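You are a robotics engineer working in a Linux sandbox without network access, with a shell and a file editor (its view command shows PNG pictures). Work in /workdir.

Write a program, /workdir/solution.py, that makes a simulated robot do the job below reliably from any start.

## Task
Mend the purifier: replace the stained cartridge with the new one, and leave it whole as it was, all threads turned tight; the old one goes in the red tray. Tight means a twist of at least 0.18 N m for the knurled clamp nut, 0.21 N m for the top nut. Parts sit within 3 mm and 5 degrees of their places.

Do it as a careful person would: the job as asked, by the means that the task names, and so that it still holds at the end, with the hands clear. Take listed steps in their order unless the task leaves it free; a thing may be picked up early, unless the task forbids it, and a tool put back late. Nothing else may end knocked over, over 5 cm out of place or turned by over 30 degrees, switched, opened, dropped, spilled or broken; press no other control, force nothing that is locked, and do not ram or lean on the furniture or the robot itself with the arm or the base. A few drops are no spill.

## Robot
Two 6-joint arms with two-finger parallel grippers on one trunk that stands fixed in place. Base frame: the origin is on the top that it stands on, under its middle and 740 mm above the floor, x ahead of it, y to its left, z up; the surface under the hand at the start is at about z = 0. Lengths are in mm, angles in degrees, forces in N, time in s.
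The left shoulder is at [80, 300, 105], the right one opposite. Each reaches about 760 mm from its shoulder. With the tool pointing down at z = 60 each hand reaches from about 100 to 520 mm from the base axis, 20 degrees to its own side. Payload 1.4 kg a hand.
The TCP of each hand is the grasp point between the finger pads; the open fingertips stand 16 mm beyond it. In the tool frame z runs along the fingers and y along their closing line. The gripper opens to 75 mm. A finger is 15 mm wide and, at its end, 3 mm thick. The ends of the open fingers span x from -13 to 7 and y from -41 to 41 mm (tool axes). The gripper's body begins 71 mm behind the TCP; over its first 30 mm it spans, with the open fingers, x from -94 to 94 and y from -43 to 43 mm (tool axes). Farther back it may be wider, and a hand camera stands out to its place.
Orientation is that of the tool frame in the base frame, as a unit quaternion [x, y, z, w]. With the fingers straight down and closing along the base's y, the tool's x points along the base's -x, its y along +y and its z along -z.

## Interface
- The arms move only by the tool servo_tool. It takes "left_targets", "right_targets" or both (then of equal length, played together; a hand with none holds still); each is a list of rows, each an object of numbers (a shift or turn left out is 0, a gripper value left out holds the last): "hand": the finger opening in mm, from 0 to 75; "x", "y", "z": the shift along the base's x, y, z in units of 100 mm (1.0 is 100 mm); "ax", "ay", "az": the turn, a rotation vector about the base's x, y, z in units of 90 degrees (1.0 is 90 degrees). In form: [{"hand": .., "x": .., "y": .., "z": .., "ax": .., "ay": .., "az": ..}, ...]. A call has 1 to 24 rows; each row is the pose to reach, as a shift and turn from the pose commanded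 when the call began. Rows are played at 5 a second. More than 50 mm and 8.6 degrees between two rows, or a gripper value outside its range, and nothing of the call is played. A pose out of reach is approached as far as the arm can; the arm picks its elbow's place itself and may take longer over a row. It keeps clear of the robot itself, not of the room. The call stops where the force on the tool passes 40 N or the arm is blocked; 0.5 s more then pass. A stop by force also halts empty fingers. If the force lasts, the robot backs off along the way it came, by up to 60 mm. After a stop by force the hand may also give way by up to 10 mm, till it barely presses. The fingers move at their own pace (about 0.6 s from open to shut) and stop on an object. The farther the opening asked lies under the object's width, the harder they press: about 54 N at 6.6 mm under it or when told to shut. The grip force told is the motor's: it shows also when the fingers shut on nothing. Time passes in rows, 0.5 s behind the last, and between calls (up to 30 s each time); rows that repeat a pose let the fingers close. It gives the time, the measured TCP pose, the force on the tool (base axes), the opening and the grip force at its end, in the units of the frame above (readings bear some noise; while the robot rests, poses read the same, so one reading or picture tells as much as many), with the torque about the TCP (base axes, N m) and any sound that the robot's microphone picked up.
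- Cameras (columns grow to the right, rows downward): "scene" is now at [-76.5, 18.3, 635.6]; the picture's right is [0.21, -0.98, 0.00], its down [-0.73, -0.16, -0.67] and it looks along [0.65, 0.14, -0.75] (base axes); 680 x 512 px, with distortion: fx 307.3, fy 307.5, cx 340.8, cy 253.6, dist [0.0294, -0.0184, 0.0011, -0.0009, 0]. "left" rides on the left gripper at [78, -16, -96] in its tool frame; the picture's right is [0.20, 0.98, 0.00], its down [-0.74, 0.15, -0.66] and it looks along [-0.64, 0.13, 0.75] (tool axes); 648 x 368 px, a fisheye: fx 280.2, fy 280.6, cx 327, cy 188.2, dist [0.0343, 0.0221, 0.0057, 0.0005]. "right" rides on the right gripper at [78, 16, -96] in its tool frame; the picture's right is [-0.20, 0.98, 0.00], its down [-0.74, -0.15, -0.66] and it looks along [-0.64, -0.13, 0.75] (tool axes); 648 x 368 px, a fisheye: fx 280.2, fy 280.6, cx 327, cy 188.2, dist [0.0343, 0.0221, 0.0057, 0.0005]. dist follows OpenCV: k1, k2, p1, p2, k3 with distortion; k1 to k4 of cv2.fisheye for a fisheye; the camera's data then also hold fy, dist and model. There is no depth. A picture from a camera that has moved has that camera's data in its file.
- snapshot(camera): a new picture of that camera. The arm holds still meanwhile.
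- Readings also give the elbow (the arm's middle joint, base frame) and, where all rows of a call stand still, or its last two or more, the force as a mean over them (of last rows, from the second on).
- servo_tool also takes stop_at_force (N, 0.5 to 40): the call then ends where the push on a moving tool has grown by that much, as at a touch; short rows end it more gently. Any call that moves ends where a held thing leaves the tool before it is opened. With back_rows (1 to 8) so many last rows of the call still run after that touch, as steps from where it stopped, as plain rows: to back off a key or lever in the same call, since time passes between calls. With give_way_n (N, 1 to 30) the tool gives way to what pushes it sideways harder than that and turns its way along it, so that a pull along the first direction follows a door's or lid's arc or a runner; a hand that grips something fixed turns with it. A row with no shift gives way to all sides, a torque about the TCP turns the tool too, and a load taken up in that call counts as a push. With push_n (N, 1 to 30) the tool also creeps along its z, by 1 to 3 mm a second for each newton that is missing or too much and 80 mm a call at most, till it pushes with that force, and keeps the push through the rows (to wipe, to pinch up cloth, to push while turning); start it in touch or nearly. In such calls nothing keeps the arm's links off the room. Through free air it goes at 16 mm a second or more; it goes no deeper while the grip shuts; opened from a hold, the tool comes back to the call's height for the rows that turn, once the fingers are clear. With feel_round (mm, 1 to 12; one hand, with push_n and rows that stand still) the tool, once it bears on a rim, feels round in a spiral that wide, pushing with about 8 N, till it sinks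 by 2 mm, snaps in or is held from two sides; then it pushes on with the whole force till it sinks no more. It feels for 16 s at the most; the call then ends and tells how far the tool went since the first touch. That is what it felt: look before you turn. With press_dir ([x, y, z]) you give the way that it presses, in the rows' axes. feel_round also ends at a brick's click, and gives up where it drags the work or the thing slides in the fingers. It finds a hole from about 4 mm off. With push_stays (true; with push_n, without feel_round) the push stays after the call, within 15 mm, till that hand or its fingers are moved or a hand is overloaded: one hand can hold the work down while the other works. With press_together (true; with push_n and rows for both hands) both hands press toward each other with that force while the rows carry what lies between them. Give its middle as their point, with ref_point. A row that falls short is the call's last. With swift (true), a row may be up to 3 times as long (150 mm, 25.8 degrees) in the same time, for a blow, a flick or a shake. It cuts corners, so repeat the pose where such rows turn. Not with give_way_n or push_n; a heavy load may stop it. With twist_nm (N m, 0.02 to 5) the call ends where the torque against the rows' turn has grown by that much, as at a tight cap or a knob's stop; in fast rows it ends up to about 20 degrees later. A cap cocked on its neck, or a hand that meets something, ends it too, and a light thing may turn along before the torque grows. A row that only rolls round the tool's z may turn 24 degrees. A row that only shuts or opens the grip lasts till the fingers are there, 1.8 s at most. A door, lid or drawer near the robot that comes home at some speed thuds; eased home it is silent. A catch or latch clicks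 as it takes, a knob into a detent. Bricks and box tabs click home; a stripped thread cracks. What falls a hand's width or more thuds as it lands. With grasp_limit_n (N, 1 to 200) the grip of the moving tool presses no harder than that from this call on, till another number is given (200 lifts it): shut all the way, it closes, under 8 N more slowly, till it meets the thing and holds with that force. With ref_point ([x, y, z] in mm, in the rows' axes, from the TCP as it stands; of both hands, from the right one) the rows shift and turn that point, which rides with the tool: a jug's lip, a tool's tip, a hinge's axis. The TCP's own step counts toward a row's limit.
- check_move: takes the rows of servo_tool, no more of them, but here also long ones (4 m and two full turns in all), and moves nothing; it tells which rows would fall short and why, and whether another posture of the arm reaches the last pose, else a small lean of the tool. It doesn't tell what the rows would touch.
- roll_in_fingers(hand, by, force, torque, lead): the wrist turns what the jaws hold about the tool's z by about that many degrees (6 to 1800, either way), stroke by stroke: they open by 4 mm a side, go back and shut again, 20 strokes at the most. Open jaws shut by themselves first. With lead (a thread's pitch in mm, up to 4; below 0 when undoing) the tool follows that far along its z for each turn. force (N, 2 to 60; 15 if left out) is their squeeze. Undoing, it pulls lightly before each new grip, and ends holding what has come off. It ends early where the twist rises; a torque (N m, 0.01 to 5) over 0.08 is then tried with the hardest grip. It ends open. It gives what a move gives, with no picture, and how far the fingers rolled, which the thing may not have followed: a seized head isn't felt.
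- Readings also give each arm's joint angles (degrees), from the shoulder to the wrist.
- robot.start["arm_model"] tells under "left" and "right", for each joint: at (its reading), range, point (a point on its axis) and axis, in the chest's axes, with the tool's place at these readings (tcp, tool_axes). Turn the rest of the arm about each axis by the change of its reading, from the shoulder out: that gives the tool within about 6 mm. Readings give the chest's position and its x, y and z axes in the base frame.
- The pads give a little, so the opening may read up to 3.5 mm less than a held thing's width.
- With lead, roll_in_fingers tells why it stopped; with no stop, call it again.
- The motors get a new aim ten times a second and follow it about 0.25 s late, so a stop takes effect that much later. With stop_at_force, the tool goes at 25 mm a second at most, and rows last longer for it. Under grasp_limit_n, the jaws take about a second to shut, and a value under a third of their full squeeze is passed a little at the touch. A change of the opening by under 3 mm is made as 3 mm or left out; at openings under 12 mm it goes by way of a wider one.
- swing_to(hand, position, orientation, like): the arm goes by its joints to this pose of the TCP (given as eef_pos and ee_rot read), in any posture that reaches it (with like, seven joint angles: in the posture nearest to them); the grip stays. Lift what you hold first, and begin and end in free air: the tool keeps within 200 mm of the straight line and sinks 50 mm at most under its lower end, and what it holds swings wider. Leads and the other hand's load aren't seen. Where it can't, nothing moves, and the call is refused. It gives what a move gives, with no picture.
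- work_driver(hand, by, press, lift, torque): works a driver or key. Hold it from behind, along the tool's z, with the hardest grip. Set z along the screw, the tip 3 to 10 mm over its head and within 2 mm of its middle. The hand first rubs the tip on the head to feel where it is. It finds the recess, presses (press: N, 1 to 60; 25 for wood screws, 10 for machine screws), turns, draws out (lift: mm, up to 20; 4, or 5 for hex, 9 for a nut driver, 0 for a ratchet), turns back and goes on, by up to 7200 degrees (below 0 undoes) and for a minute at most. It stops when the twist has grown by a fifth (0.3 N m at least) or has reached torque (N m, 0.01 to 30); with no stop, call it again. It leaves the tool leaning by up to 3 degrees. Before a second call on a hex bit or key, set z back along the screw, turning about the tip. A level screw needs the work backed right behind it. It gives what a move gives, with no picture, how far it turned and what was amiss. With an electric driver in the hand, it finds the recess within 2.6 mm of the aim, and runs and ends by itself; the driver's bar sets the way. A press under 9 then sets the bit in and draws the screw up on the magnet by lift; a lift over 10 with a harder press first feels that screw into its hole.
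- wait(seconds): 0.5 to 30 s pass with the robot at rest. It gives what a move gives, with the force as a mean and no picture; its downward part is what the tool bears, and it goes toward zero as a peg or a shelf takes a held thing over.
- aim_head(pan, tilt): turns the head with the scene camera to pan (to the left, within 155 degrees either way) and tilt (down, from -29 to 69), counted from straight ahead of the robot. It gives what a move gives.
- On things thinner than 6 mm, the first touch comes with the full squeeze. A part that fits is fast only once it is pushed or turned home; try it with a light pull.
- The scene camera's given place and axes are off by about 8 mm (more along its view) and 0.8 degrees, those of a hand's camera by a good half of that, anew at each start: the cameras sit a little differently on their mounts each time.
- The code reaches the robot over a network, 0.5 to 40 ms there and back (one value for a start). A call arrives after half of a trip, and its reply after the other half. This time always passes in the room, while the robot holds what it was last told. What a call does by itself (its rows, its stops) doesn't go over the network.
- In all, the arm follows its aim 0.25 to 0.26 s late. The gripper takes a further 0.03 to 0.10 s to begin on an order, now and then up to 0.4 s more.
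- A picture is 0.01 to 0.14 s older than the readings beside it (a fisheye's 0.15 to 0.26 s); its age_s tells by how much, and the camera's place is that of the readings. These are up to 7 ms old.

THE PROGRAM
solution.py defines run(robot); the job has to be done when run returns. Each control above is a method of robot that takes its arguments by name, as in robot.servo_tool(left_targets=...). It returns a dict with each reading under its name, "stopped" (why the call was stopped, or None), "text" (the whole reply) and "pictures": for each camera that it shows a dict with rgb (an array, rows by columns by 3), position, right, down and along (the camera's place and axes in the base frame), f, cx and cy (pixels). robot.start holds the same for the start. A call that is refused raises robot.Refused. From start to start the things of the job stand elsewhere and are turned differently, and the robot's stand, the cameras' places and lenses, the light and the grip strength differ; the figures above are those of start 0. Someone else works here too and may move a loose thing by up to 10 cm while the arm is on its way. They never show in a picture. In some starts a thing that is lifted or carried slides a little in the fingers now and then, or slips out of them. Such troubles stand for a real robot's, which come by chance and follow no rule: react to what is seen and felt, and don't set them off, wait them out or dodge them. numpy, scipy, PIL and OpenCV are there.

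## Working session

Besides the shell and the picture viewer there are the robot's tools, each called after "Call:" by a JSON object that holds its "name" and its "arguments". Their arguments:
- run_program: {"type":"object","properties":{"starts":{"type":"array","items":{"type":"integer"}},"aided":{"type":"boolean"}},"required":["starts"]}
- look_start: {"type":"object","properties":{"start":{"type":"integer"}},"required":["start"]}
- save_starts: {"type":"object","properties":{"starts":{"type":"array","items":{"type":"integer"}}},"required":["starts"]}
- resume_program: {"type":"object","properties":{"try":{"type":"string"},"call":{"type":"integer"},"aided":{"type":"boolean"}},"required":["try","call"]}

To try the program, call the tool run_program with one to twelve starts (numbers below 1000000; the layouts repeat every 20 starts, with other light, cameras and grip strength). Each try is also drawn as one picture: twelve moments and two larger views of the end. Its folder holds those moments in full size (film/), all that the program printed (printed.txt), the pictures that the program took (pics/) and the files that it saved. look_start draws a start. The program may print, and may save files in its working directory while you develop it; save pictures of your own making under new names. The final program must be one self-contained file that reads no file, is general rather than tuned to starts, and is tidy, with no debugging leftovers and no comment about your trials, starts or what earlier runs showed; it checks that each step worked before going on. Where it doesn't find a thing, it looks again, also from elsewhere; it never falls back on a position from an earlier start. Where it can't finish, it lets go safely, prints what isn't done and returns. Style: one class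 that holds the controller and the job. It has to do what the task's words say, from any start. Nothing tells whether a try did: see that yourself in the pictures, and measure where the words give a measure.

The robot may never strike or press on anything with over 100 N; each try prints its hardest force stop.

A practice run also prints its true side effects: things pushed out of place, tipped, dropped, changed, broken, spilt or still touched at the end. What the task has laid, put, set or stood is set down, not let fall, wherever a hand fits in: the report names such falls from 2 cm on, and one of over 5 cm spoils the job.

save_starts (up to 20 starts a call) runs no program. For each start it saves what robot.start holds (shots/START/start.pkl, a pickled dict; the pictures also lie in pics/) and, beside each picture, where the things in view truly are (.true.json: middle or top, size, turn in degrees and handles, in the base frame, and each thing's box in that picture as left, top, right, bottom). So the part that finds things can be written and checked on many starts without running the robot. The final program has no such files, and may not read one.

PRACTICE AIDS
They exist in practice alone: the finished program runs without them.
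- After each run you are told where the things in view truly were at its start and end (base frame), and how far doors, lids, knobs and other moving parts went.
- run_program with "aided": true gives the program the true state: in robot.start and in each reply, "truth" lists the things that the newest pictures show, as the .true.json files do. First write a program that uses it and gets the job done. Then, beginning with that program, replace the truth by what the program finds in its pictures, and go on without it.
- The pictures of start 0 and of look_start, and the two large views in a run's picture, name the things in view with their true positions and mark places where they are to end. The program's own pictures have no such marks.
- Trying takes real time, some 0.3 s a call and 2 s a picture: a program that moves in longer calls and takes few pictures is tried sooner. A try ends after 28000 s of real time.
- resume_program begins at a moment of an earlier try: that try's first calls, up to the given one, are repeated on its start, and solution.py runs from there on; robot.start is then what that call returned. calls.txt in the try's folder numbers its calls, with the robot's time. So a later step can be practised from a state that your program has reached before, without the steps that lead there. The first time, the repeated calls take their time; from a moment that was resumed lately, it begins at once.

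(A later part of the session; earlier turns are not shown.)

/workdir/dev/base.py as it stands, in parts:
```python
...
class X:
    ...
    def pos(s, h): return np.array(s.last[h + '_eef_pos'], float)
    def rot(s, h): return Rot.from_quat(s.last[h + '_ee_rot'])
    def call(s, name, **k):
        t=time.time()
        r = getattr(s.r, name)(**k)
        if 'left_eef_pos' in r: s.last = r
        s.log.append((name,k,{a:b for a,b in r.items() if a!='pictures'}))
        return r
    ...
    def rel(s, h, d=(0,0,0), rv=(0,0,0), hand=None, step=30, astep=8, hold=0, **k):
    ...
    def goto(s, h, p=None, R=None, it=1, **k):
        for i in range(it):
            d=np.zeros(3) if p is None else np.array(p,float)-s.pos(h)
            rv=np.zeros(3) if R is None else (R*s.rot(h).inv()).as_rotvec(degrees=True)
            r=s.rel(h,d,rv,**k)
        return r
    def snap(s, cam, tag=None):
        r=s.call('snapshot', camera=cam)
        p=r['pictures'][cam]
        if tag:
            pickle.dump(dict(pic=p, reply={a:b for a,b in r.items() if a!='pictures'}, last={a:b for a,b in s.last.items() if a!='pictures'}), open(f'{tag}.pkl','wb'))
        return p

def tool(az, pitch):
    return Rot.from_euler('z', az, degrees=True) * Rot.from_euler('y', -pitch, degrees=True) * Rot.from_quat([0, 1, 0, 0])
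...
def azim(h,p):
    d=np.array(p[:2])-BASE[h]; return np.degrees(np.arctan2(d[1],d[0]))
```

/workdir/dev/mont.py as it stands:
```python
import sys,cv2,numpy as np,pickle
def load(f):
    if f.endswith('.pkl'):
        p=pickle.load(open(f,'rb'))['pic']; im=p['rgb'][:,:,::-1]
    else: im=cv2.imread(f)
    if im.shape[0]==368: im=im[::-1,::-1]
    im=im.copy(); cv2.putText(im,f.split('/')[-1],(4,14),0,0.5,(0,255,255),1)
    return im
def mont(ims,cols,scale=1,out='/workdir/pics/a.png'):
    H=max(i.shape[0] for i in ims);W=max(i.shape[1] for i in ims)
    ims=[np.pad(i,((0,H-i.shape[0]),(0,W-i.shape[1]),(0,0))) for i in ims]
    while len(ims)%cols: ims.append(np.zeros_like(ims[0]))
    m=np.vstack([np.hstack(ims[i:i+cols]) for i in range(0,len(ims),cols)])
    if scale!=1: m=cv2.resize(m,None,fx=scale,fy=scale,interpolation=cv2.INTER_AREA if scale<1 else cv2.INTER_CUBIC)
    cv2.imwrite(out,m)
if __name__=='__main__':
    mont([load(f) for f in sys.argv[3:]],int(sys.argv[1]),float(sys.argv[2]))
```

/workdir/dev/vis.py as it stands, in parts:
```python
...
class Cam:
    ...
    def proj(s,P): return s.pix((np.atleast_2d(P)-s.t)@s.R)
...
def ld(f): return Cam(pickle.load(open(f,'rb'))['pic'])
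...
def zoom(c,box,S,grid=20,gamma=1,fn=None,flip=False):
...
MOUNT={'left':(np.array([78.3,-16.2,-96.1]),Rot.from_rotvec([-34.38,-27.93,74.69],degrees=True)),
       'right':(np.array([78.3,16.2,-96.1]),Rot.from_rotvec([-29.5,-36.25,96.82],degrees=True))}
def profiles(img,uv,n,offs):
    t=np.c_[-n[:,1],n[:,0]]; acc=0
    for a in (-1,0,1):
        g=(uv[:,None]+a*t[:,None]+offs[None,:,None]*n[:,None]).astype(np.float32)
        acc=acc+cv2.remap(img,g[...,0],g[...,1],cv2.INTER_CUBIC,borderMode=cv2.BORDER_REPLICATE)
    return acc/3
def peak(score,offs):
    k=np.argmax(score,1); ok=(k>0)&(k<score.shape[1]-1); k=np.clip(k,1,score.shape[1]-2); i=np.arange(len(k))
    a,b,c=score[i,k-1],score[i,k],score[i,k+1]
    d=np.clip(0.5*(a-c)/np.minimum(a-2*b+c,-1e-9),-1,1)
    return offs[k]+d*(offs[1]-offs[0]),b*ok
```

View /workdir/pics/a.png

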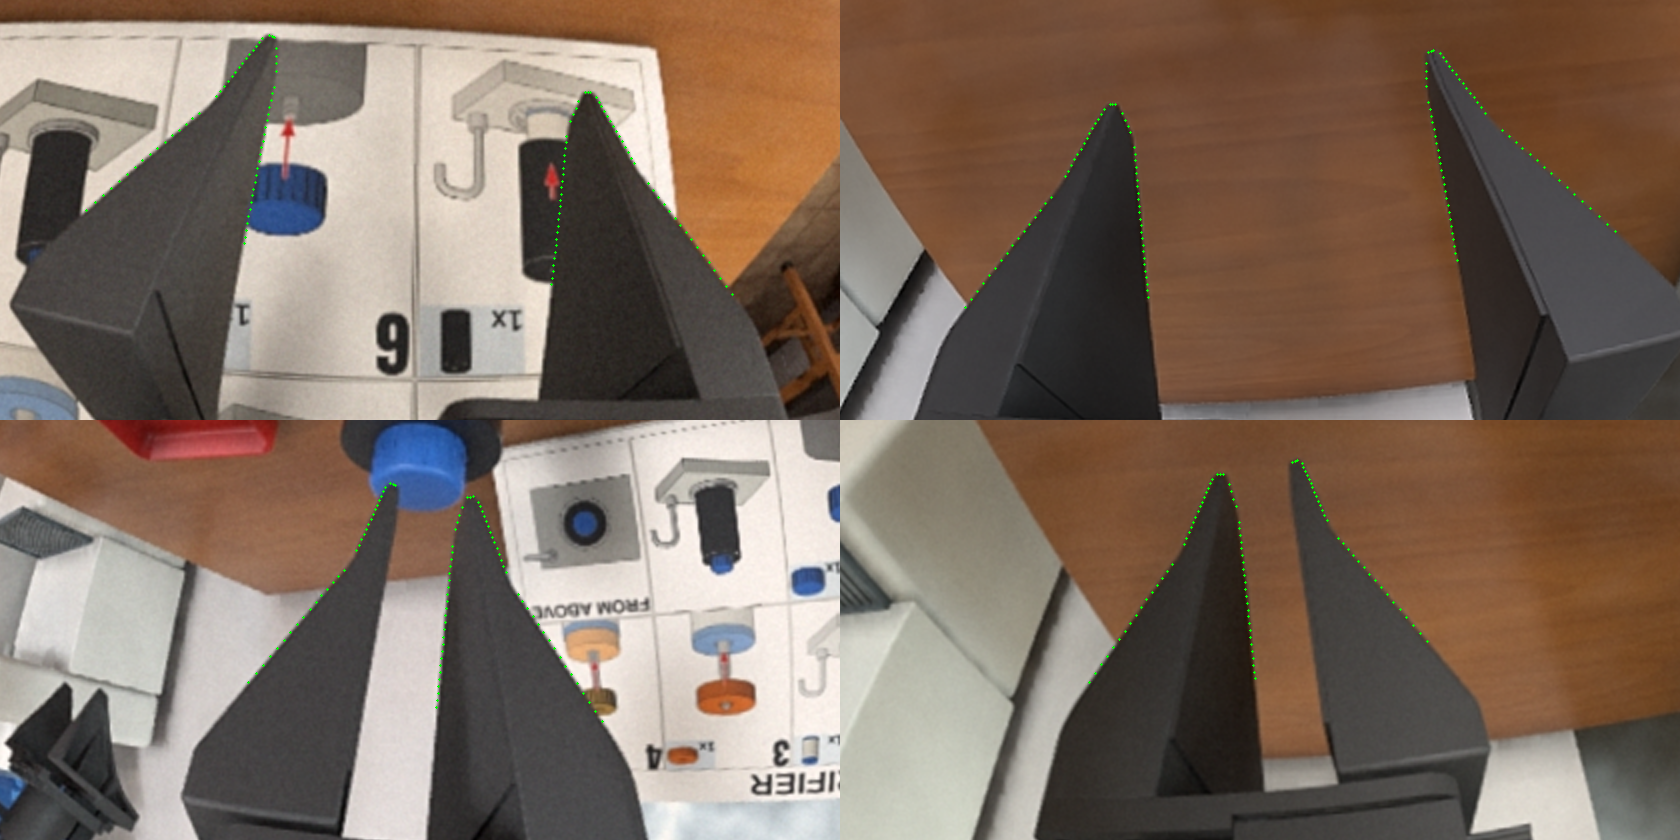

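```bash
cd /workdir/dev; python3 -c "
from vis import *
V,M=pickle.load(open('fing.pkl','rb'))
A=np.array(list(M.values()))
for i in range(0,40,2): print(i//2,A[i],A[i+1])
print(np.median(A,0))
for h,B in (('left',A[0::2]),('right',A[1::2])):
    Q=MOUNT[h][1].inv().apply(B[:,:3]); print(Q.mean(0),Q.std(0))
"
```

```text
0 [-1.65  2.81  4.82 -0.07  0.29  0.64] [-2.02 -1.09  5.12  0.03 -0.42 -0.26]
1 [ 0.95  0.62  0.78 -0.   -0.58 -0.38] [-4.82  1.88  2.33 -0.07 -0.06 -0.27]
2 [ 8.02 -1.94  0.61 -0.48 -0.28  0.21] [ 1.64  0.97  2.73  0.08  0.01 -0.24]
3 [-3.53  4.84  3.2  -0.02 -0.18 -0.17] [-4.76 -0.35  7.01 -0.17  0.05  0.24]
4 [-2.94  3.52  1.93  0.08  0.16 -0.28] [-1.77 -2.32 -4.52 -0.35 -0.32  0.29]
5 [ 2.11  0.3  -4.5  -0.28 -0.04  0.22] [ 4.09 -2.93  4.97  0.01  0.14  0.18]
6 [ 5.4  -1.38 -4.64  0.58  0.06 -0.1 ] [-1.65 -3.41 -2.86  0.07 -0.14  0.25]
7 [ 7.77 -1.05 -7.88  0.02  0.22  0.01] [ 5.37 -4.13 -5.56  0.27  0.4   0.  ]
8 [-2.75 -1.94  2.91  0.04  0.34  0.28] [-3.66  1.49 -1.28 -0.01 -0.21 -0.34]
9 [ 8.48  0.03 -7.94  0.48 -0.28 -0.29] [ 5.05  3.83 -0.25 -0.3   0.04  0.18]
10 [ 6.38  3.33 -5.89  0.05  0.06 -0.14] [ 1.91 -0.82 -4.88 -0.22 -0.24  0.21]
11 [ 1.91 -3.14 -4.51 -0.09  0.4   0.2 ] [ 9.23 -1.04 -9.87 -0.01  0.18  0.1 ]
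12 [ 5.69 -0.81  0.04  0.24  0.1  -0.37] [-9.62  1.56  3.82 -0.01 -0.09  0.01]
13 [-7.78 -1.85  4.12 -0.39  0.22  0.19] [-2.71 -2.64  6.13 -0.18 -0.    0.04]
14 [ 3.57  3.76 -7.92 -0.2   0.16  0.14] [-1.7  -0.54 -2.68 -0.11 -0.33 -0.06]
15 [ 0.53  0.53 -0.23  0.1  -0.12 -0.31] [-4.48 -0.12  2.24  0.08  0.38  0.04]
16 [-10.7    2.27  19.58   0.05   0.79   0.52] [ 0.48 -3.14  1.   -0.19 -0.   -0.15]
17 [-4.89  1.49  1.57  0.38  0.08  0.06] [-4.02  2.17 -2.01 -0.19 -0.41  0.11]
18 [ 6.83  2.8  -6.13  0.22  0.05 -0.07] [ 3.92  2.14 -6.68 -0.05 -0.39 -0.04]
19 [-4.02  4.28  7.1   0.19 -0.59 -0.32] [-6.8  -0.91  4.74  0.01  0.5   0.02]
[-0.58 -0.04  0.33 -0.    0.03  0.01]
[ 1.1  -0.48 -0.61] [2.29 2.45 8.07]
[-0.29  0.69  0.57] [2.45 2.87 5.74]
```

```bash
cd /workdir/dev; python3 -c "
from vis import *
from mont import mont
ims=[zoom(ld('../runs/004_start0/v9.pkl'),(200,20,440,310),3,flip=True),zoom(ld('../runs/004_start0/v8.pkl'),(220,0,460,290),3,flip=True)]
mont(ims,2,1)
"
```

```text
(no output)
```

View /workdir/pics/a.png

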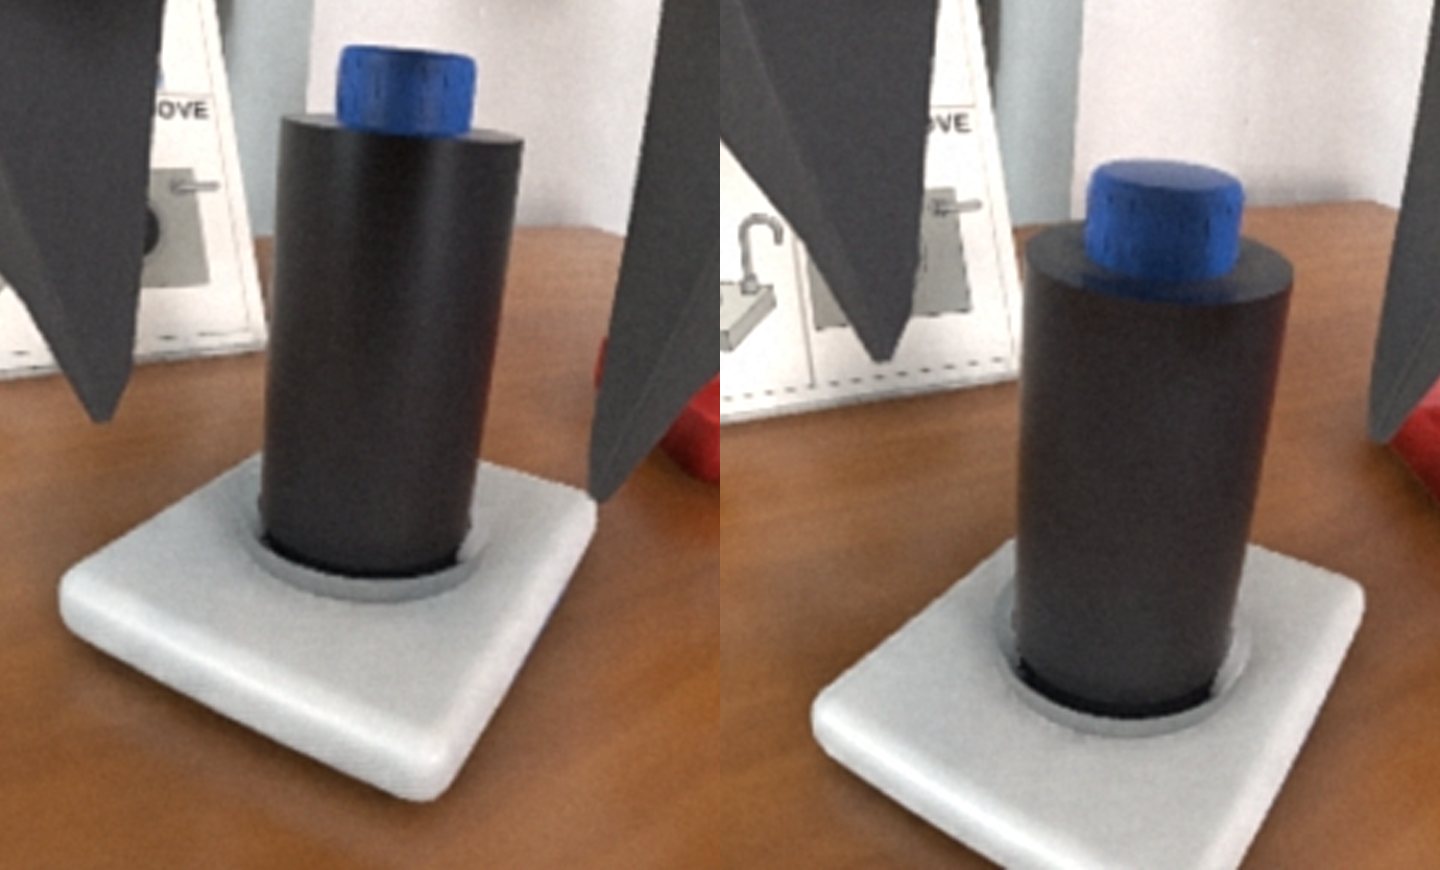

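```bash
cd /workdir/dev; cat >> vis.py <<'EOF'

def unit(v): return v/np.linalg.norm(v,axis=-1,keepdims=True)
class Shape:
    """Convex body: core points swollen by a fillet."""
    def outline(s,eye,step=2.5):
        w=unit(s.core.mean(0)-eye); u=unit(np.cross(w,[.3,.5,.8])); v=np.cross(w,u); d=s.core-eye
        k=cv2.convexHull((np.c_[d@u,d@v]/(d@w)[:,None]).astype(np.float32),returnPoints=False)[:,0]
        A,B=s.core[k],s.core[np.roll(k,-1)]
        N=unit(np.cross(A-eye,B-A)); N*=np.sign(np.sum(N*(A-s.core.mean(0)),1))[:,None]
        m=np.maximum(1,np.round(np.linalg.norm(B-A,axis=1)/step)).astype(int); i=np.repeat(np.arange(len(m)),m)
        t=np.concatenate([(np.arange(j)+.5)/j for j in m])[:,None]
        return A[i]*(1-t)+B[i]*t+s.fillet*N[i],unit(B-A)[i],N[i]
class Cyl(Shape):
    def __init__(s,r,z0,z1,fillet=0,kind=None):
        s.r,s.z0,s.z1,s.fillet,s.kind=r,z0,z1,fillet,kind
        a=np.linspace(0,2*np.pi,49)[:-1]; c=(r-fillet)*1.002*np.c_[np.cos(a),np.sin(a),0*a]
        s.core=np.vstack([c+[0,0,z0+fillet],c+[0,0,z1-fillet]])
    def holds(s,P,m=0): return (np.hypot(P[...,0],P[...,1])<s.r+m)&(P[...,2]>s.z0-m)&(P[...,2]<s.z1+m)
class Box(Shape):
    def __init__(s,lo,hi,fillet=0,kind=None):
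        s.lo,s.hi,s.fillet,s.kind=np.array(lo,float),np.array(hi,float),fillet,kind
        s.core=np.array(np.meshgrid(*zip(s.lo+fillet,s.hi-fillet))).reshape(3,-1).T
    def holds(s,P,m=0): return np.linalg.norm(P-np.clip(P,s.lo+s.fillet,s.hi-s.fillet),axis=-1)<s.fillet+m
def finger_holds(P,w,m=0):
    x,y,z=P[...,0],np.abs(P[...,1])-w/2,P[...,2]
    thick=np.interp(z,[-70,-51,-13.3,14.2],[25,23.3,7.6,2.7])
    return (z<14.2+m)&(x<7.2+m)&(x>np.maximum(-4.6+.89*(z-13.2),-70)-m)&(y>-m)&(y<thick+m)
def like(kind,c):
    r,g,b=c[...,0]+4,c[...,1]+4,c[...,2]+4; mx=np.maximum(np.maximum(r,g),b); mn=np.minimum(np.minimum(r,g),b)
    ramp=lambda x,a,b: np.clip((x-a)/(b-a),0,1)
    if kind=='blue': return ramp(b/r,1.35,1.8)
    if kind=='white': return ramp(mn/mx,.55,.75)*ramp(mx,70,110)
    if kind=='black': return ramp(mx,110,75)*ramp(mn/mx,.4,.6)
    return np.ones_like(r)
def samples(shapes,eye,step=2.5):
    out=[]
    for sh in shapes:
        P,T,N=sh.outline(eye,step); d=unit(eye-P)
        Q=P[:,None]+d[:,None]*np.arange(3,150,2.)[None,:,None]; ok=np.ones(len(P),bool)
        for o in shapes:
            if o is not sh: ok&=~o.holds(Q,.3).any(1)
        out.append((P[ok],T[ok],N[ok],sh.kind))
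    return out
def measure(c,img,P,T,N,kind,reach):
    uv=c.proj(P); t=unit(c.proj(P+T*.05)-uv); n=np.c_[-t[:,1],t[:,0]]; n*=np.sign(np.sum(n*(c.proj(P+N*.1)-uv),1))[:,None]
    offs=np.arange(-reach-2.5,reach+2.51,.5); pr=profiles(img,uv,n,offs)
    con=np.linalg.norm(pr[:,7:-3]-pr[:,3:-7],axis=2)/(pr[:,5:-5].sum(2)/3+40)**.5*10
    L=like(kind,pr); sc=con*(.1+L[:,:-10])*(1.15-L[:,10:]*(kind is not None))
    k=np.argmax(np.minimum(sc,60+.2*sc)*np.exp(-.5*(offs[5:-5]/reach)**2),1)
    near=np.abs(np.arange(sc.shape[1])-k[:,None])<=2
    s,h=peak(np.where(near,con,0),offs[5:-5]); wt=np.clip((sc[np.arange(len(k)),k]-6)/20,0,1)*(h>0)
    H,W=img.shape[:2]; wt*=(uv[:,0]>3)&(uv[:,0]<W-4)&(uv[:,1]>3)&(uv[:,1]<H-4)
    return uv+s[:,None]*n,n,wt
EOF
cat > f1.py <<'EOF'
from vis import *
from mont import mont
V,M=pickle.load(open('fing.pkl','rb')); m=M[(0,'left')]
mt=MOUNT['left'][0]+m[:3]; mR=Rot.from_rotvec(m[3:],degrees=True)*MOUNT['left'][1]
views=[]
Rp=Rot.from_euler('z',-60,degrees=True); pp=np.array([282,131,0.])
for k in (0,1,2,3,4,5,6,7,8,9,10):
    d=pickle.load(open(f'../runs/004_start0/v{k}.pkl','rb')); c=Cam(d['pic']); l=d['last']
    views.append(dict(c=c,img=cv2.GaussianBlur(c.rgb.astype(np.float32),(0,0),.5),p=np.array(l['left_eef_pos']),R=Rot.from_quat(l['left_ee_rot']),q=l['left_joint angles'],e=np.zeros(6)))
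cart=Rp.inv().apply(np.array([345,313,0])-pp)
def setcam(v,e):
    p=Rp.inv().apply(v['p']+e[:3]-pp); R=Rp.inv()*Rot.from_rotvec(e[3:],degrees=True)*v['R']
    v['c'].t=p+R.apply(mt); v['c'].R=(R*mR).as_matrix(); return p,R
def shapes(g):
    c=Cyl(21,8,78,0,None); c.core=c.core+[g[6],g[7],0]; c.holds=lambda P,m=0: np.zeros(P.shape[:-1],bool)
    return [Cyl(g[4],134,152,1.5,'blue'),Cyl(g[5],27,134,0,'black'),Box([-g[0],-g[1],0],[g[0],g[1],g[2]],g[3],'white'),c]
g=np.array([67,55,20,7,16,29,cart[0],cart[1]])
def meas(v,g,reach):
    p,R=setcam(v,v['e']); c=v['c']; o=[]
    for j,(P,T,N,kind) in enumerate(samples(shapes(g),c.t)):
        if j==1: k=P[:,2]>34; P,T,N=P[k],T[k],N[k]
        q,n,wt=measure(c,v['img'],P,T,N,kind,reach)
        Q=P[:,None]+unit(c.t-P)[:,None]*np.arange(0,400,2.)[None,:,None]
        wt*=~finger_holds((Q-p)@R.as_matrix(),75,1.5).any(1)
        o.append((P,N,q,n,wt*(1 if j<3 or reach<9 else 0),j))
    return o
def rob(e,k): return np.sign(e)*np.sqrt(np.log1p((e/k)**2))*k
for v in views:
    for reach in (24,20,16,12,8,6,4,3):
        o=meas(v,g,reach)
        def res(e):
            setcam(v,e); return np.concatenate([rob(np.sum((v['c'].proj(P)-q)*n,1),reach/5)*wt/(reach/3) for P,N,q,n,wt,j in o]+[e/[6,6,6,3,3,3]])
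        v['e']=least_squares(res,v['e']).x
def supp(g,j,P,N):
    s=shapes(g)[j]; return (s.core@N.T).max(0)+s.fillet
for reach in (4,3,2,2):
    O=[meas(v,g,reach) for v in views]; g0=g.copy()
    def res(x):
        r=[]
        for i,(v,o) in enumerate(zip(views,O)):
            e=x[8+6*i:14+6*i]; setcam(v,e)
            for P,N,q,n,wt,j in o:
                if len(P): r.append(rob(np.sum((v['c'].proj(P+N*(supp(x[:8],j,P,N)-supp(g0,j,P,N))[:,None])-q)*n,1),.6)*wt/.5)
            r.append(e/[6,6,6,3,3,3])
        return np.concatenate(r+[(x[6:8]-cart)/1.])
    s=least_squares(res,np.r_[g,np.concatenate([v['e'] for v in views])],max_nfev=6); g=s.x[:8]
    for i,v in enumerate(views): v['e']=s.x[8+6*i:14+6*i]
    print(g,cart,np.sqrt(np.mean(s.fun**2))*.5)
ims=[]
for v in views:
    print(v['q'],v['e'],v['R'].inv().apply(v['e'][3:]))
    o=meas(v,g,2)
    def fn(im,S):
        for P,N,q,n,wt,j in o:
            for p,w in zip(v['c'].proj(P),wt): cv2.circle(im,tuple(np.int32((p+.5)*S)),1,(0,255,0) if w>.3 else (0,0,255),-1)
    ims.append(zoom(v['c'],(200,0,648,300),1,fn=fn,flip=True))
mont(ims,4)
pickle.dump([(v['q'],v['p'],v['R'],v['e']) for v in views],open('e0.pkl','wb'))
EOF
time python3 f1.py
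```

```text
Traceback (most recent call last):
  File "/workdir/dev/f1.py", line 46, in <module>
    s=least_squares(res,np.r_[g,np.concatenate([v['e'] for v in views])],max_nfev=6); g=s.x[:8]
  File "/workdir/dev/f1.py", line 45, in res
    return np.concatenate(r+[(x[6:8]-cart)/1.])
                              ~~~~~~^~~~~
ValueError: operands could not be broadcast together with shapes (2,) (3,) 

real	0m3.559s
user	0m3.582s
sys	0m0.076s
```

View /workdir/pics/a.png

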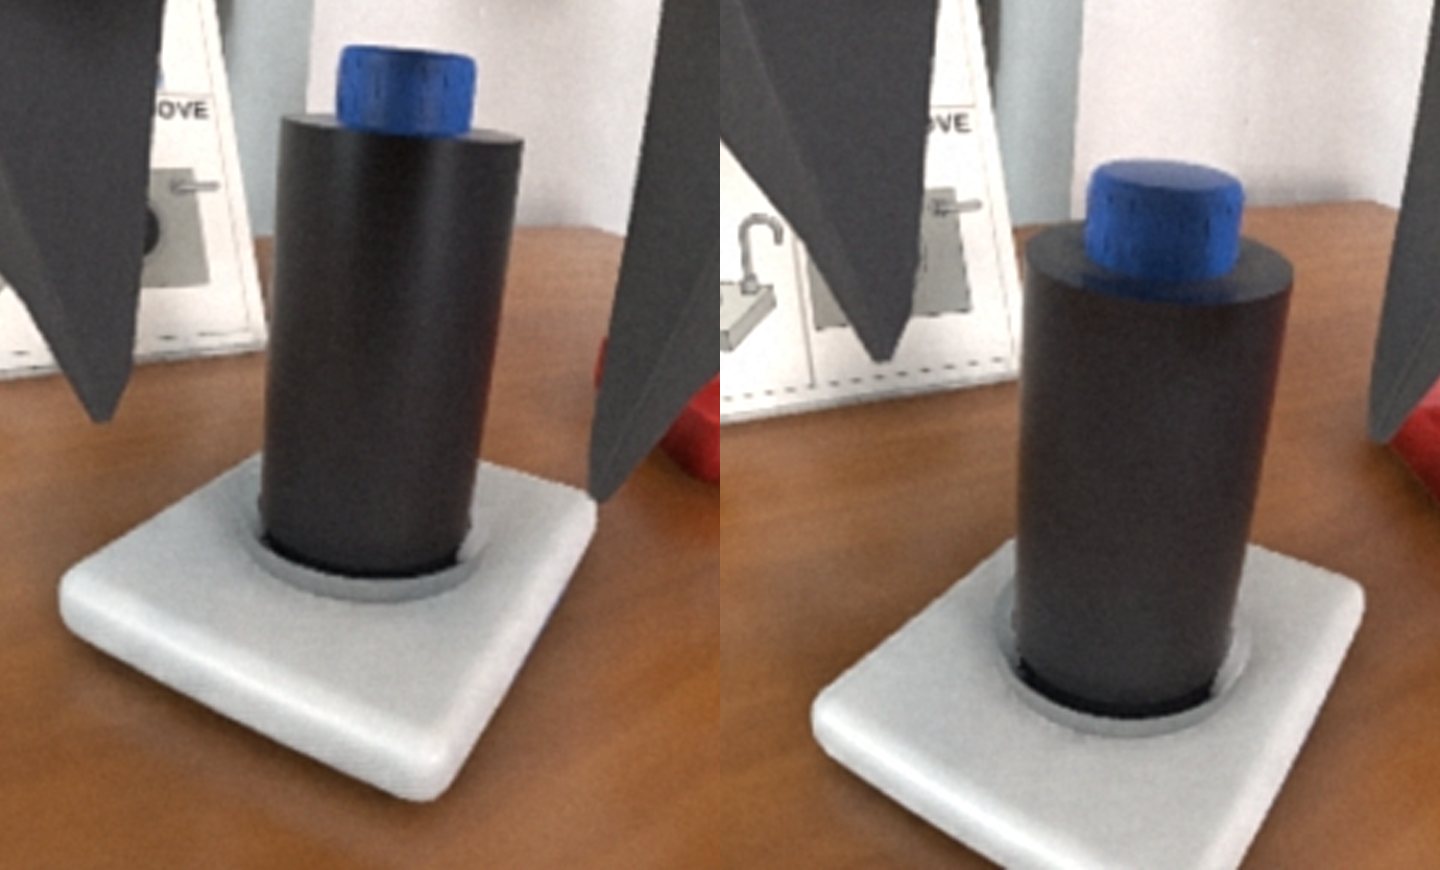

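```bash
cd /workdir/dev; sed -i 's/x\[6:8\]-cart)/x[6:8]-cart[:2])/' f1.py; time python3 f1.py
```

```text
[  69.35   56.2    22.19    8.34   16.45   29.05 -129.17  145.96] [-126.12  145.56    0.  ] 0.2680675768861479
[  69.73   56.33   22.61    9.35   16.47   29.07 -129.21  145.83] [-126.12  145.56    0.  ] 0.2558567077772043
[  69.71   56.3    22.84    9.59   16.45   29.04 -129.09  145.68] [-126.12  145.56    0.  ] 0.2315420390477262
[  69.66   56.28   22.88    9.61   16.44   29.03 -129.05  145.67] [-126.12  145.56    0.  ] 0.22804784343640064
[37.5, -19.6, 0.0, 96.9, 77.6, 90.1, 0.1] [-0.88  1.13 -1.21  1.2   0.85 -2.52] [0.67 1.4  2.47]
[37.3, -8.0, 0.0, 90.8, 72.3, 90.2, 0.2] [ 0.14  0.14 -1.84  1.36  0.94 -2.75] [0.69 1.57 2.71]
[37.4, -10.5, 0.0, 100.2, 65.2, 90.3, 0.2] [ 0.91  1.68 -2.42  1.38  0.93 -2.48] [0.56 1.57 2.48]
[41.7, -7.0, 0.0, 96.3, 72.0, 107.3, 41.7] [-1.17  2.56 -2.15  1.47  1.94 -2.31] [-0.43  1.86  2.76]
[32.9, -6.9, 0.0, 96.5, 71.9, 72.8, -41.4] [ 0.79 -1.65 -1.68  1.06  0.31 -2.71] [1.21 1.1  2.42]
[37.2, -10.2, 0.0, 99.9, 65.4, 90.1, 0.2] [ 1.01  1.57 -2.24  1.29  0.88 -2.52] [0.6  1.49 2.49]
[37.3, 3.2, 0.0, 87.7, 79.1, 90.1, -0.1] [ 0.9   1.57 -0.94  0.45  1.38 -2.28] [0.87 1.36 2.17]
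[37.2, -24.1, 0.0, 114.9, 49.1, 89.7, 0.2] [ 1.3   0.87 -3.83  2.48  1.01  1.44] [-1.98  2.29 -0.23]
[37.1, -29.7, 0.0, 123.2, 56.7, 89.8, -0.1] [-1.14  1.4  -2.92  1.44  0.65 -2.92] [0.79 1.38 2.91]
[37.3, -38.8, 0.0, 136.0, 52.6, 90.0, 0.0] [-1.88  2.48 -3.94  1.39  0.39 -3.12] [0.82 1.15 3.14]
[37.3, -26.3, 0.0, 109.3, 67.3, 90.0, 0.4] [-1.21  1.53 -2.12  1.49  0.64 -2.58] [0.58 1.42 2.64]
real	0m26.930s
user	0m29.184s
sys	0m0.126s
```

View /workdir/pics/a.png

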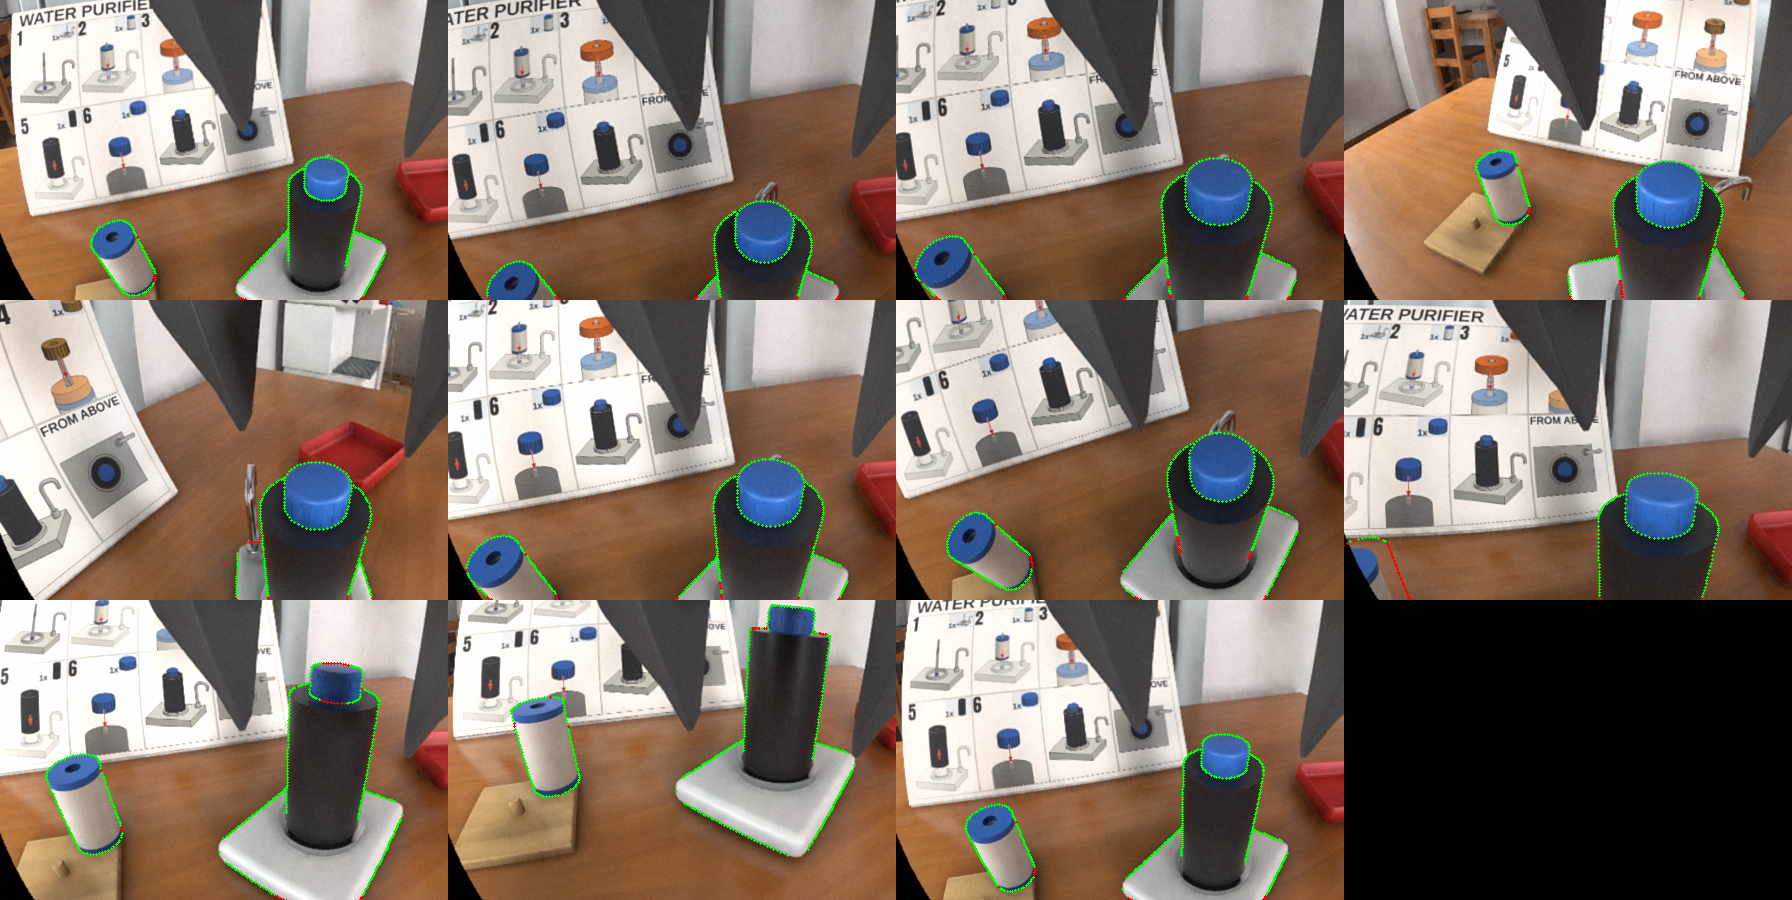

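```bash
cd /workdir; cat > dev/x2.py <<'EOF'
def rob(e,k): return np.sign(e)*np.sqrt(np.log1p((e/k)**2))*k
FOOT=Box([-69.6,-56.3,0],[69.6,56.3,22.8],9.5,'white')
class Y(X):
    def setup(s,h,m,pp,yaw,e):
        s.h=h; s.mt=MOUNT[h][0]+m[:3]; s.mR=Rot.from_rotvec(m[3:],degrees=True)*MOUNT[h][1]
        s.pp=np.array([pp[0],pp[1],0.]); s.Rp=Rot.from_euler('z',yaw,degrees=True); s.e=np.array(e,float)
    def true(s,e=None):
        e=s.e if e is None else e
        return s.pos(s.h)+e[:3], s.rot(s.h)*Rot.from_rotvec(e[3:],degrees=True)
    def locate(s,shapes,tag=None,reaches=(16,12,8,6,4,3,2)):
        c=Cam(s.snap(s.h,tag)); img=cv2.GaussianBlur(c.rgb.astype(np.float32),(0,0),.5); e0=s.e.copy()
        def setcam(e):
            p,R=s.true(e); p=s.Rp.inv().apply(p-s.pp); R=s.Rp.inv()*R
            c.t=p+R.apply(s.mt); c.R=(R*s.mR).as_matrix(); return p,R
        for reach in reaches:
            p,R=setcam(s.e); o=[]
            for P,T,N,kind in samples(shapes,c.t):
                if kind=='black': k=P[:,2]>34; P,T,N=P[k],T[k],N[k]
                q,n,wt=measure(c,img,P,T,N,kind,reach)
                Q=P[:,None]+unit(c.t-P)[:,None]*np.arange(0,400,2.)[None,:,None]
                wt*=~finger_holds((Q-p)@R.as_matrix(),s.last[s.h+'_gripper_width'],1.5).any(1)
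                o.append((P,q,n,wt))
            def res(e):
                setcam(e); return np.concatenate([rob(np.sum((c.proj(P)-q)*n,1),reach/5)*wt/(reach/2) for P,q,n,wt in o]+[(e-e0)/[3,3,3,.7,.7,.7]])
            s.e=least_squares(res,s.e).x
        print('  e',s.e)
    def put(s,G,p,R,**k):
        "move so that tool point G truly lies at p"
        tcp=np.array(p,float)-R.apply(G)
        return s.goto(s.h,tcp-s.e[:3],R*Rot.from_rotvec(s.e[3:],degrees=True).inv(),**k)
    def at(s,G):
        p,R=s.true(); return p+R.apply(G)
    def turn(s,G,deg,dz=0,hand=None,step=8,**k):
        n=int(np.ceil(abs(deg)/step)); rows=[]
        for i in range(1,n+1):
            row=dict(az=deg*i/n/90,z=dz*i/n/100)
            if hand is not None: row['hand']=hand
            rows.append(row)
        return s.call('servo_tool',**{s.h+'_targets':rows},ref_point=[float(v) for v in s.true()[1].apply(G)],**k)
    def brief(s,tag,G):
        l=s.last;h=s.h
        extra={k:v for k,v in l.items() if not k.startswith(('left_','right_','chest','head','text','clock','stopped','truth','pictures','left joints','right joints'))}
        print(tag,'t',l['clock'],'G',(s.at(G)-s.pp).round(1),'q6',l[h+'_joint angles'][6],'F',l[h+'_ft_force'],'T',l[h+'_ft_torque'],'w',l[h+'_gripper_width'],'g',l[h+'_grip_force'],l['stopped'] or '',extra or '')
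G=np.array([-1.5,0,7])
M0=np.array([-1.65,2.81,4.82,-0.07,0.29,0.64])
HOUS=Cyl(29,27,134,0,'black')
EOF
cat > dev/e4.py <<'EOF'
def run(robot):
    x=Y(robot); h='left'
    x.setup(h,M0,(282,131),-60,[0,1,-2,.7,1.4,2.6]); c=x.pp
    x.goto(h,[380,297,230],tool(0,30))
    az=azim(h,c); u=np.array([np.cos(np.radians(az)),np.sin(np.radians(az)),0])
    S=[Cyl(16.45,134,152,1.5,'blue'),HOUS,FOOT]
    x.put(G,c+[0,0,185],tool(az-45,20),hold=2); x.locate(S)
    x.put(G,c+[0,0,160],tool(az-45,20),hold=2,hand=50); x.locate(S)
    x.put(G,c+[0,0,147.5],tool(az-45,20),hold=2,it=2); x.locate(S,'a0'); x.brief('at',G)
    for k in range(8):
        x.rel(h,hand=0,hold=2); x.brief('shut',G)
        for j in range(3 if k==0 else 1):
            x.turn(G,90/(3 if k==0 else 1),0.3/(3 if k==0 else 1)); x.brief('turn',G)
        x.rel(h,hand=44,hold=2); x.brief('open',G)
        if k<2: x.snap(h,f'b{k}')
        x.turn(G,-90); x.brief('back',G)
        r=x.call('snapshot',camera='scene'); print([(t['name'],t['centre'],t['yaw']) for t in r['truth'] if t['name'] in('top nut','purifier foot','purifier housing')])
EOF
cat dev/base.py dev/vis.py dev/x2.py dev/e4.py > solution.py
```

```text
(no output)
```

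Call:
{"name": "run_program", "arguments": {"starts": [0], "aided": true}}

```text
start 0: the program ran to its end; ended at 78 s after 52 calls; force stops 0; side effects: none; picture: runs/006_start0/film.png
truly, at the start (base frame, mm): purifier foot middle [288.0, 121.0, 72.0], turned -60.0 degrees; new cartridge middle [345.0, 313.0, 43.0], turned 16.0 degrees; purifier housing middle [282.0, 131.0, 79.0], turned -60.0 degrees; top nut middle [282.0, 131.0, 143.0], turned -60.0 degrees; scrap top [306.0, -109.0, 4.0], turned -112.0 degrees; spare board middle [310.0, 340.0, 10.0], turned -90.0 degrees; purifier leaflet middle [584.0, 268.0, 133.0], turned -92.0 degrees; red tray middle [306.0, -109.0, 15.0], turned -112.0 degrees
truly, at the end (base frame, mm): purifier foot middle [288.0, 121.0, 72.0], turned -60.0 degrees; new cartridge middle [345.0, 313.0, 43.0], turned 16.0 degrees; purifier housing middle [282.0, 131.0, 79.0], turned -60.0 degrees; top nut middle [282.0, 131.0, 145.0], turned -55.0 degrees; scrap top [306.0, -109.0, 4.0], turned -112.0 degrees; red tray middle [306.0, -109.0, 15.0], turned -112.0 degrees; spare board middle [310.0, 340.0, 10.0], turned -90.0 degrees; purifier leaflet middle [584.0, 268.0, 133.0], turned -92.0 degrees
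[  2.2  -0.7 148.9] q6 49.6 F [-0.2, 0.4, 0.3] T [-0.03, 0.0, -0.01] w 43.8 g 0.2  
back t 43.4 G [  1.    0.6 147.9] q6 -43.3 F [-2.9, 1.0, -2.2] T [0.02, -0.05, 0.05] w 43.8 g 0.1  
[('purifier foot', [288.0, 121.0, 72.0], -60.0), ('purifier housing', [282.0, 131.0, 79.0], -60.0), ('top nut', [282.0, 131.0, 144.0], -58.0)]
shut t 44.8 G [  0.4  -0.3 148.3] q6 -43.2 F [0.3, -0.3, 0.0] T [-0.02, 0.0, -0.02] w 30.8 g 54.0  
turn t 47.7 G [  3.1  -3.2 149.1] q6 49.8 F [-0.7, 2.4, -0.7] T [-0.19, -0.12, -0.07] w 30.8 g 53.9  
open t 49.0 G [  1.2  -0.9 148.2] q6 49.6 F [0.4, 0.2, -0.2] T [0.0, 0.01, -0.01] w 43.8 g 0.1  
back t 52.0 G [  0.5  -0.3 149. ] q6 -42.9 F [-2.0, 0.4, -1.5] T [-0.01, -0.02, 0.02] w 43.8 g 0.0  
[('purifier foot', [288.0, 121.0, 72.0], -60.0), ('purifier housing', [282.0, 131.0, 79.0], -60.0), ('top nut', [282.0, 131.0, 144.0], 33.0)]
shut t 53.3 G [  0.7  -0.  148.5] q6 -43.0 F [-1.1, 0.8, 0.2] T [0.0, -0.1, -0.01] w 30.8 g 54.0  
turn t 56.2 G [  2.9  -3.6 149.4] q6 50.1 F [-1.0, 2.7, -0.2] T [-0.52, -0.19, -0.06] w 30.8 g 53.8  
open t 57.6 G [  2.   -2.  149.4] q6 49.8 F [-0.1, 0.5, -0.9] T [-0.05, -0.02, 0.02] w 43.8 g 0.0  
back t 60.5 G [  1.1   0.6 148.6] q6 -43.2 F [-0.6, -0.4, 0.1] T [0.02, 0.01, 0.04] w 43.8 g 0.1  
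[('purifier foot', [288.0, 121.0, 72.0], -60.0), ('purifier housing', [282.0, 131.0, 79.0], -60.0), ('top nut', [282.0, 131.0, 144.0], 124.0)]
shut t 61.9 G [  0.3   0.2 148.5] q6 -43.1 F [-1.3, 1.0, 0.8] T [-0.02, -0.13, -0.01] w 30.5 g 54.3  
turn t 64.8 G [  3.   -3.1 149.6] q6 49.6 F [-0.9, 2.5, -0.7] T [-0.53, -0.22, -0.06] w 30.5 g 53.8  
open t 66.1 G [  2.2  -2.1 149.5] q6 49.6 F [-0.4, 1.3, -0.1] T [-0.08, 0.03, 0.01] w 43.5 g 0.0  
back t 69.0 G [  0.8  -0.2 149. ] q6 -43.1 F [-2.8, 1.1, -2.4] T [-0.03, -0.02, 0.07] w 43.5 g 0.2  
[('purifier foot', [288.0, 121.0, 72.0], -60.0), ('purifier housing', [282.0, 131.0, 79.0], -60.0), ('top nut', [282.0, 131.0, 145.0], -146.0)]
shut t 70.4 G [  0.6  -0.3 148.8] q6 -43.1 F [0.0, -1.0, 0.8] T [0.08, -0.16, 0.02] w 30.5 g 54.2  
turn t 73.3 G [  3.4  -3.3 150. ] q6 49.5 F [1.0, 0.5, 0.1] T [-0.08, 0.14, -0.06] w 30.5 g 54.0  
open t 74.7 G [  2.3   0.7 149. ] q6 49.5 F [0.0, 0.4, -0.8] T [-0.05, -0.01, 0.0] w 43.5 g 0.1  
back t 77.6 G [  2.    0.6 149.4] q6 -43.3 F [-0.6, 1.0, -0.2] T [0.01, -0.01, 0.04] w 43.5 g 0.1  
[('purifier foot', [288.0, 121.0, 72.0], -60.0), ('purifier housing', [282.0, 131.0, 79.0], -60.0), ('top nut', [282.0, 131.0, 145.0], -55.0)]
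```

```bash
cd /workdir; cat runs/006*/printed.txt | cut -c1-220 | head -32
```

```text
  e [ 1.76 -1.28 -1.53  1.19  1.21  2.22]
  e [ 1.53 -0.55 -1.78  1.21  1.    2.34]
  e [ 1.31 -0.16 -1.52  1.21  0.99  2.45]
at t 8.0 G [ -0.2   1.  147.1] q6 -43.4 F [0.0, 1.4, 0.1] T [-0.02, 0.0, -0.02] w 50.0 g 0.1  
shut t 9.5 G [ -0.2   1.  147.9] q6 -43.4 F [-0.5, 0.6, 1.0] T [0.0, -0.13, 0.0] w 31.0 g 54.5  
turn t 10.8 G [ -0.2  -0.9 148.6] q6 -12.4 F [0.3, 2.0, 1.0] T [-0.23, 0.08, -0.09] w 31.0 g 53.0  
turn t 12.2 G [  0.2  -2.4 148.8] q6 18.1 F [-0.7, 1.3, -0.7] T [-0.01, 0.0, -0.07] w 31.0 g 53.8  
turn t 13.5 G [  1.6  -3.6 148.8] q6 49.9 F [-1.6, 3.8, -0.5] T [-0.51, -0.21, -0.06] w 31.0 g 53.8  
open t 14.8 G [  1.   -2.1 148.8] q6 49.9 F [0.4, 1.2, -1.2] T [-0.03, -0.05, -0.01] w 44.0 g 0.1  
back t 17.8 G [  0.6   0.4 147.4] q6 -43.2 F [-2.3, 1.0, -2.6] T [0.03, -0.01, 0.07] w 44.0 g 0.0  
[('purifier foot', [288.0, 121.0, 72.0], -60.0), ('purifier housing', [282.0, 131.0, 79.0], -60.0), ('top nut', [282.0, 131.0, 143.0], 30.0)]
shut t 19.1 G [  0.3   0.2 147.4] q6 -43.2 F [0.1, -0.7, 0.0] T [-0.01, 0.09, -0.02] w 30.8 g 54.2  
turn t 22.1 G [  2.7  -3.3 148.1] q6 50.0 F [-0.2, 1.9, -0.4] T [-0.25, -0.15, -0.05] w 30.8 g 54.3  
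open t 23.4 G [  1.3  -1.5 148.1] q6 49.8 F [-0.8, 0.5, -1.3] T [-0.03, 0.01, 0.0] w 43.8 g 0.0  
back t 26.3 G [  0.1   0.1 147.2] q6 -42.8 F [-1.0, -1.1, -0.1] T [-0.03, -0.05, 0.01] w 43.8 g 0.0  
[('purifier foot', [288.0, 121.0, 72.0], -60.0), ('purifier housing', [282.0, 131.0, 79.0], -60.0), ('top nut', [282.0, 131.0, 143.0], 121.0)]
shut t 27.7 G [  0.7   0.2 147.7] q6 -43.0 F [-0.8, -0.4, -0.7] T [-0.03, 0.11, -0.03] w 30.8 g 53.7  
turn t 30.7 G [  2.7  -3.5 148.8] q6 49.7 F [2.4, 1.8, 0.0] T [-0.35, 0.03, -0.1] w 30.8 g 53.9  
open t 32.1 G [  1.7  -1.8 148.5] q6 49.7 F [0.2, 0.7, -0.4] T [-0.07, -0.03, -0.04] w 43.8 g 0.0  
back t 35.0 G [  0.7  -0.5 148.3] q6 -42.9 F [-1.5, 0.1, -0.8] T [0.02, -0.03, 0.04] w 43.8 g 0.1  
[('purifier foot', [288.0, 121.0, 72.0], -60.0), ('purifier housing', [282.0, 131.0, 79.0], -60.0), ('top nut', [282.0, 131.0, 144.0], -149.0)]
shut t 36.3 G [  0.7  -0.5 148.4] q6 -42.8 F [-0.2, -0.5, 0.0] T [0.02, 0.02, -0.04] w 30.8 g 53.9  
turn t 39.3 G [  3.5  -3.4 149.5] q6 50.1 F [-0.1, 2.0, -0.4] T [-0.54, -0.2, -0.03] w 30.8 g 53.8  
open t 40.4 G [  2.2  -0.7 148.9] q6 49.6 F [-0.2, 0.4, 0.3] T [-0.03, 0.0, -0.01] w 43.8 g 0.2  
back t 43.4 G [  1.    0.6 147.9] q6 -43.3 F [-2.9, 1.0, -2.2] T [0.02, -0.05, 0.05] w 43.8 g 0.1  
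[('purifier foot', [288.0, 121.0, 72.0], -60.0), ('purifier housing', [282.0, 131.0, 79.0], -60.0), ('top nut', [282.0, 131.0, 144.0], -58.0)]
shut t 44.8 G [  0.4  -0.3 148.3] q6 -43.2 F [0.3, -0.3, 0.0] T [-0.02, 0.0, -0.02] w 30.8 g 54.0  
turn t 47.7 G [  3.1  -3.2 149.1] q6 49.8 F [-0.7, 2.4, -0.7] T [-0.19, -0.12, -0.07] w 30.8 g 53.9  
open t 49.0 G [  1.2  -0.9 148.2] q6 49.6 F [0.4, 0.2, -0.2] T [0.0, 0.01, -0.01] w 43.8 g 0.1  
back t 52.0 G [  0.5  -0.3 149. ] q6 -42.9 F [-2.0, 0.4, -1.5] T [-0.01, -0.02, 0.02] w 43.8 g 0.0  
[('purifier foot', [288.0, 121.0, 72.0], -60.0), ('purifier housing', [282.0, 131.0, 79.0], -60.0), ('top nut', [282.0, 131.0, 144.0], 33.0)]
shut t 53.3 G [  0.7  -0.  148.5] q6 -43.0 F [-1.1, 0.8, 0.2] T [0.0, -0.1, -0.01] w 30.8 g 54.0  
```

```bash
cd /workdir; python3 - <<'EOF'
s=open('dev/base.py').read()
s=s.replace("        if 'left_eef_pos' in r: s.last = r\n","        s.wall=time.time()-t\n        if 'left_eef_pos' in r: s.last = r\n")
open('dev/base.py','w').write(s)
s=open('dev/x2.py').read()
s=s.replace("print(tag,'t',l['clock'],","print(tag,'t',l['clock'],f'({s.wall:.1f})',")
open('dev/x2.py','w').write(s)
EOF
cat > dev/e5.py <<'EOF'
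def run(robot):
    x=Y(robot); h='left'
    x.setup(h,M0,(282,131),-60,[1,0,-1.5,1.2,1,2.45]); c=x.pp
    x.turn(G,-30); x.brief('back',G)
    for k in range(22):
        x.rel(h,hand=0,hold=1); 
        x.turn(G,150,0.42,step=20 if k%2 else 8,swift=bool(k%2)); x.brief('turn',G); z=x.pos(h)[2]
        x.rel(h,[0,0,6],hold=2); x.brief('pull',G)
        if x.pos(h)[2]-z>4.5: break
        x.rel(h,[0,0,-6]);
        x.rel(h,hand=44,hold=0)
        x.turn(G,-150,step=20,swift=True); x.brief('back',G)
    x.snap(h,'c0'); print(x.wall)
    x.rel(h,[0,0,12],hold=2); x.brief('pull',G)
    x.snap(h,'c1')
    x.turn(G,-75); x.snap(h,'c2')
EOF
cat dev/base.py dev/vis.py dev/x2.py dev/e5.py > solution.py; tail -3 runs/006*/calls.txt
```

```text
50 74.7 s servo_tool
51 77.6 s servo_tool
52 77.6 s snapshot
```

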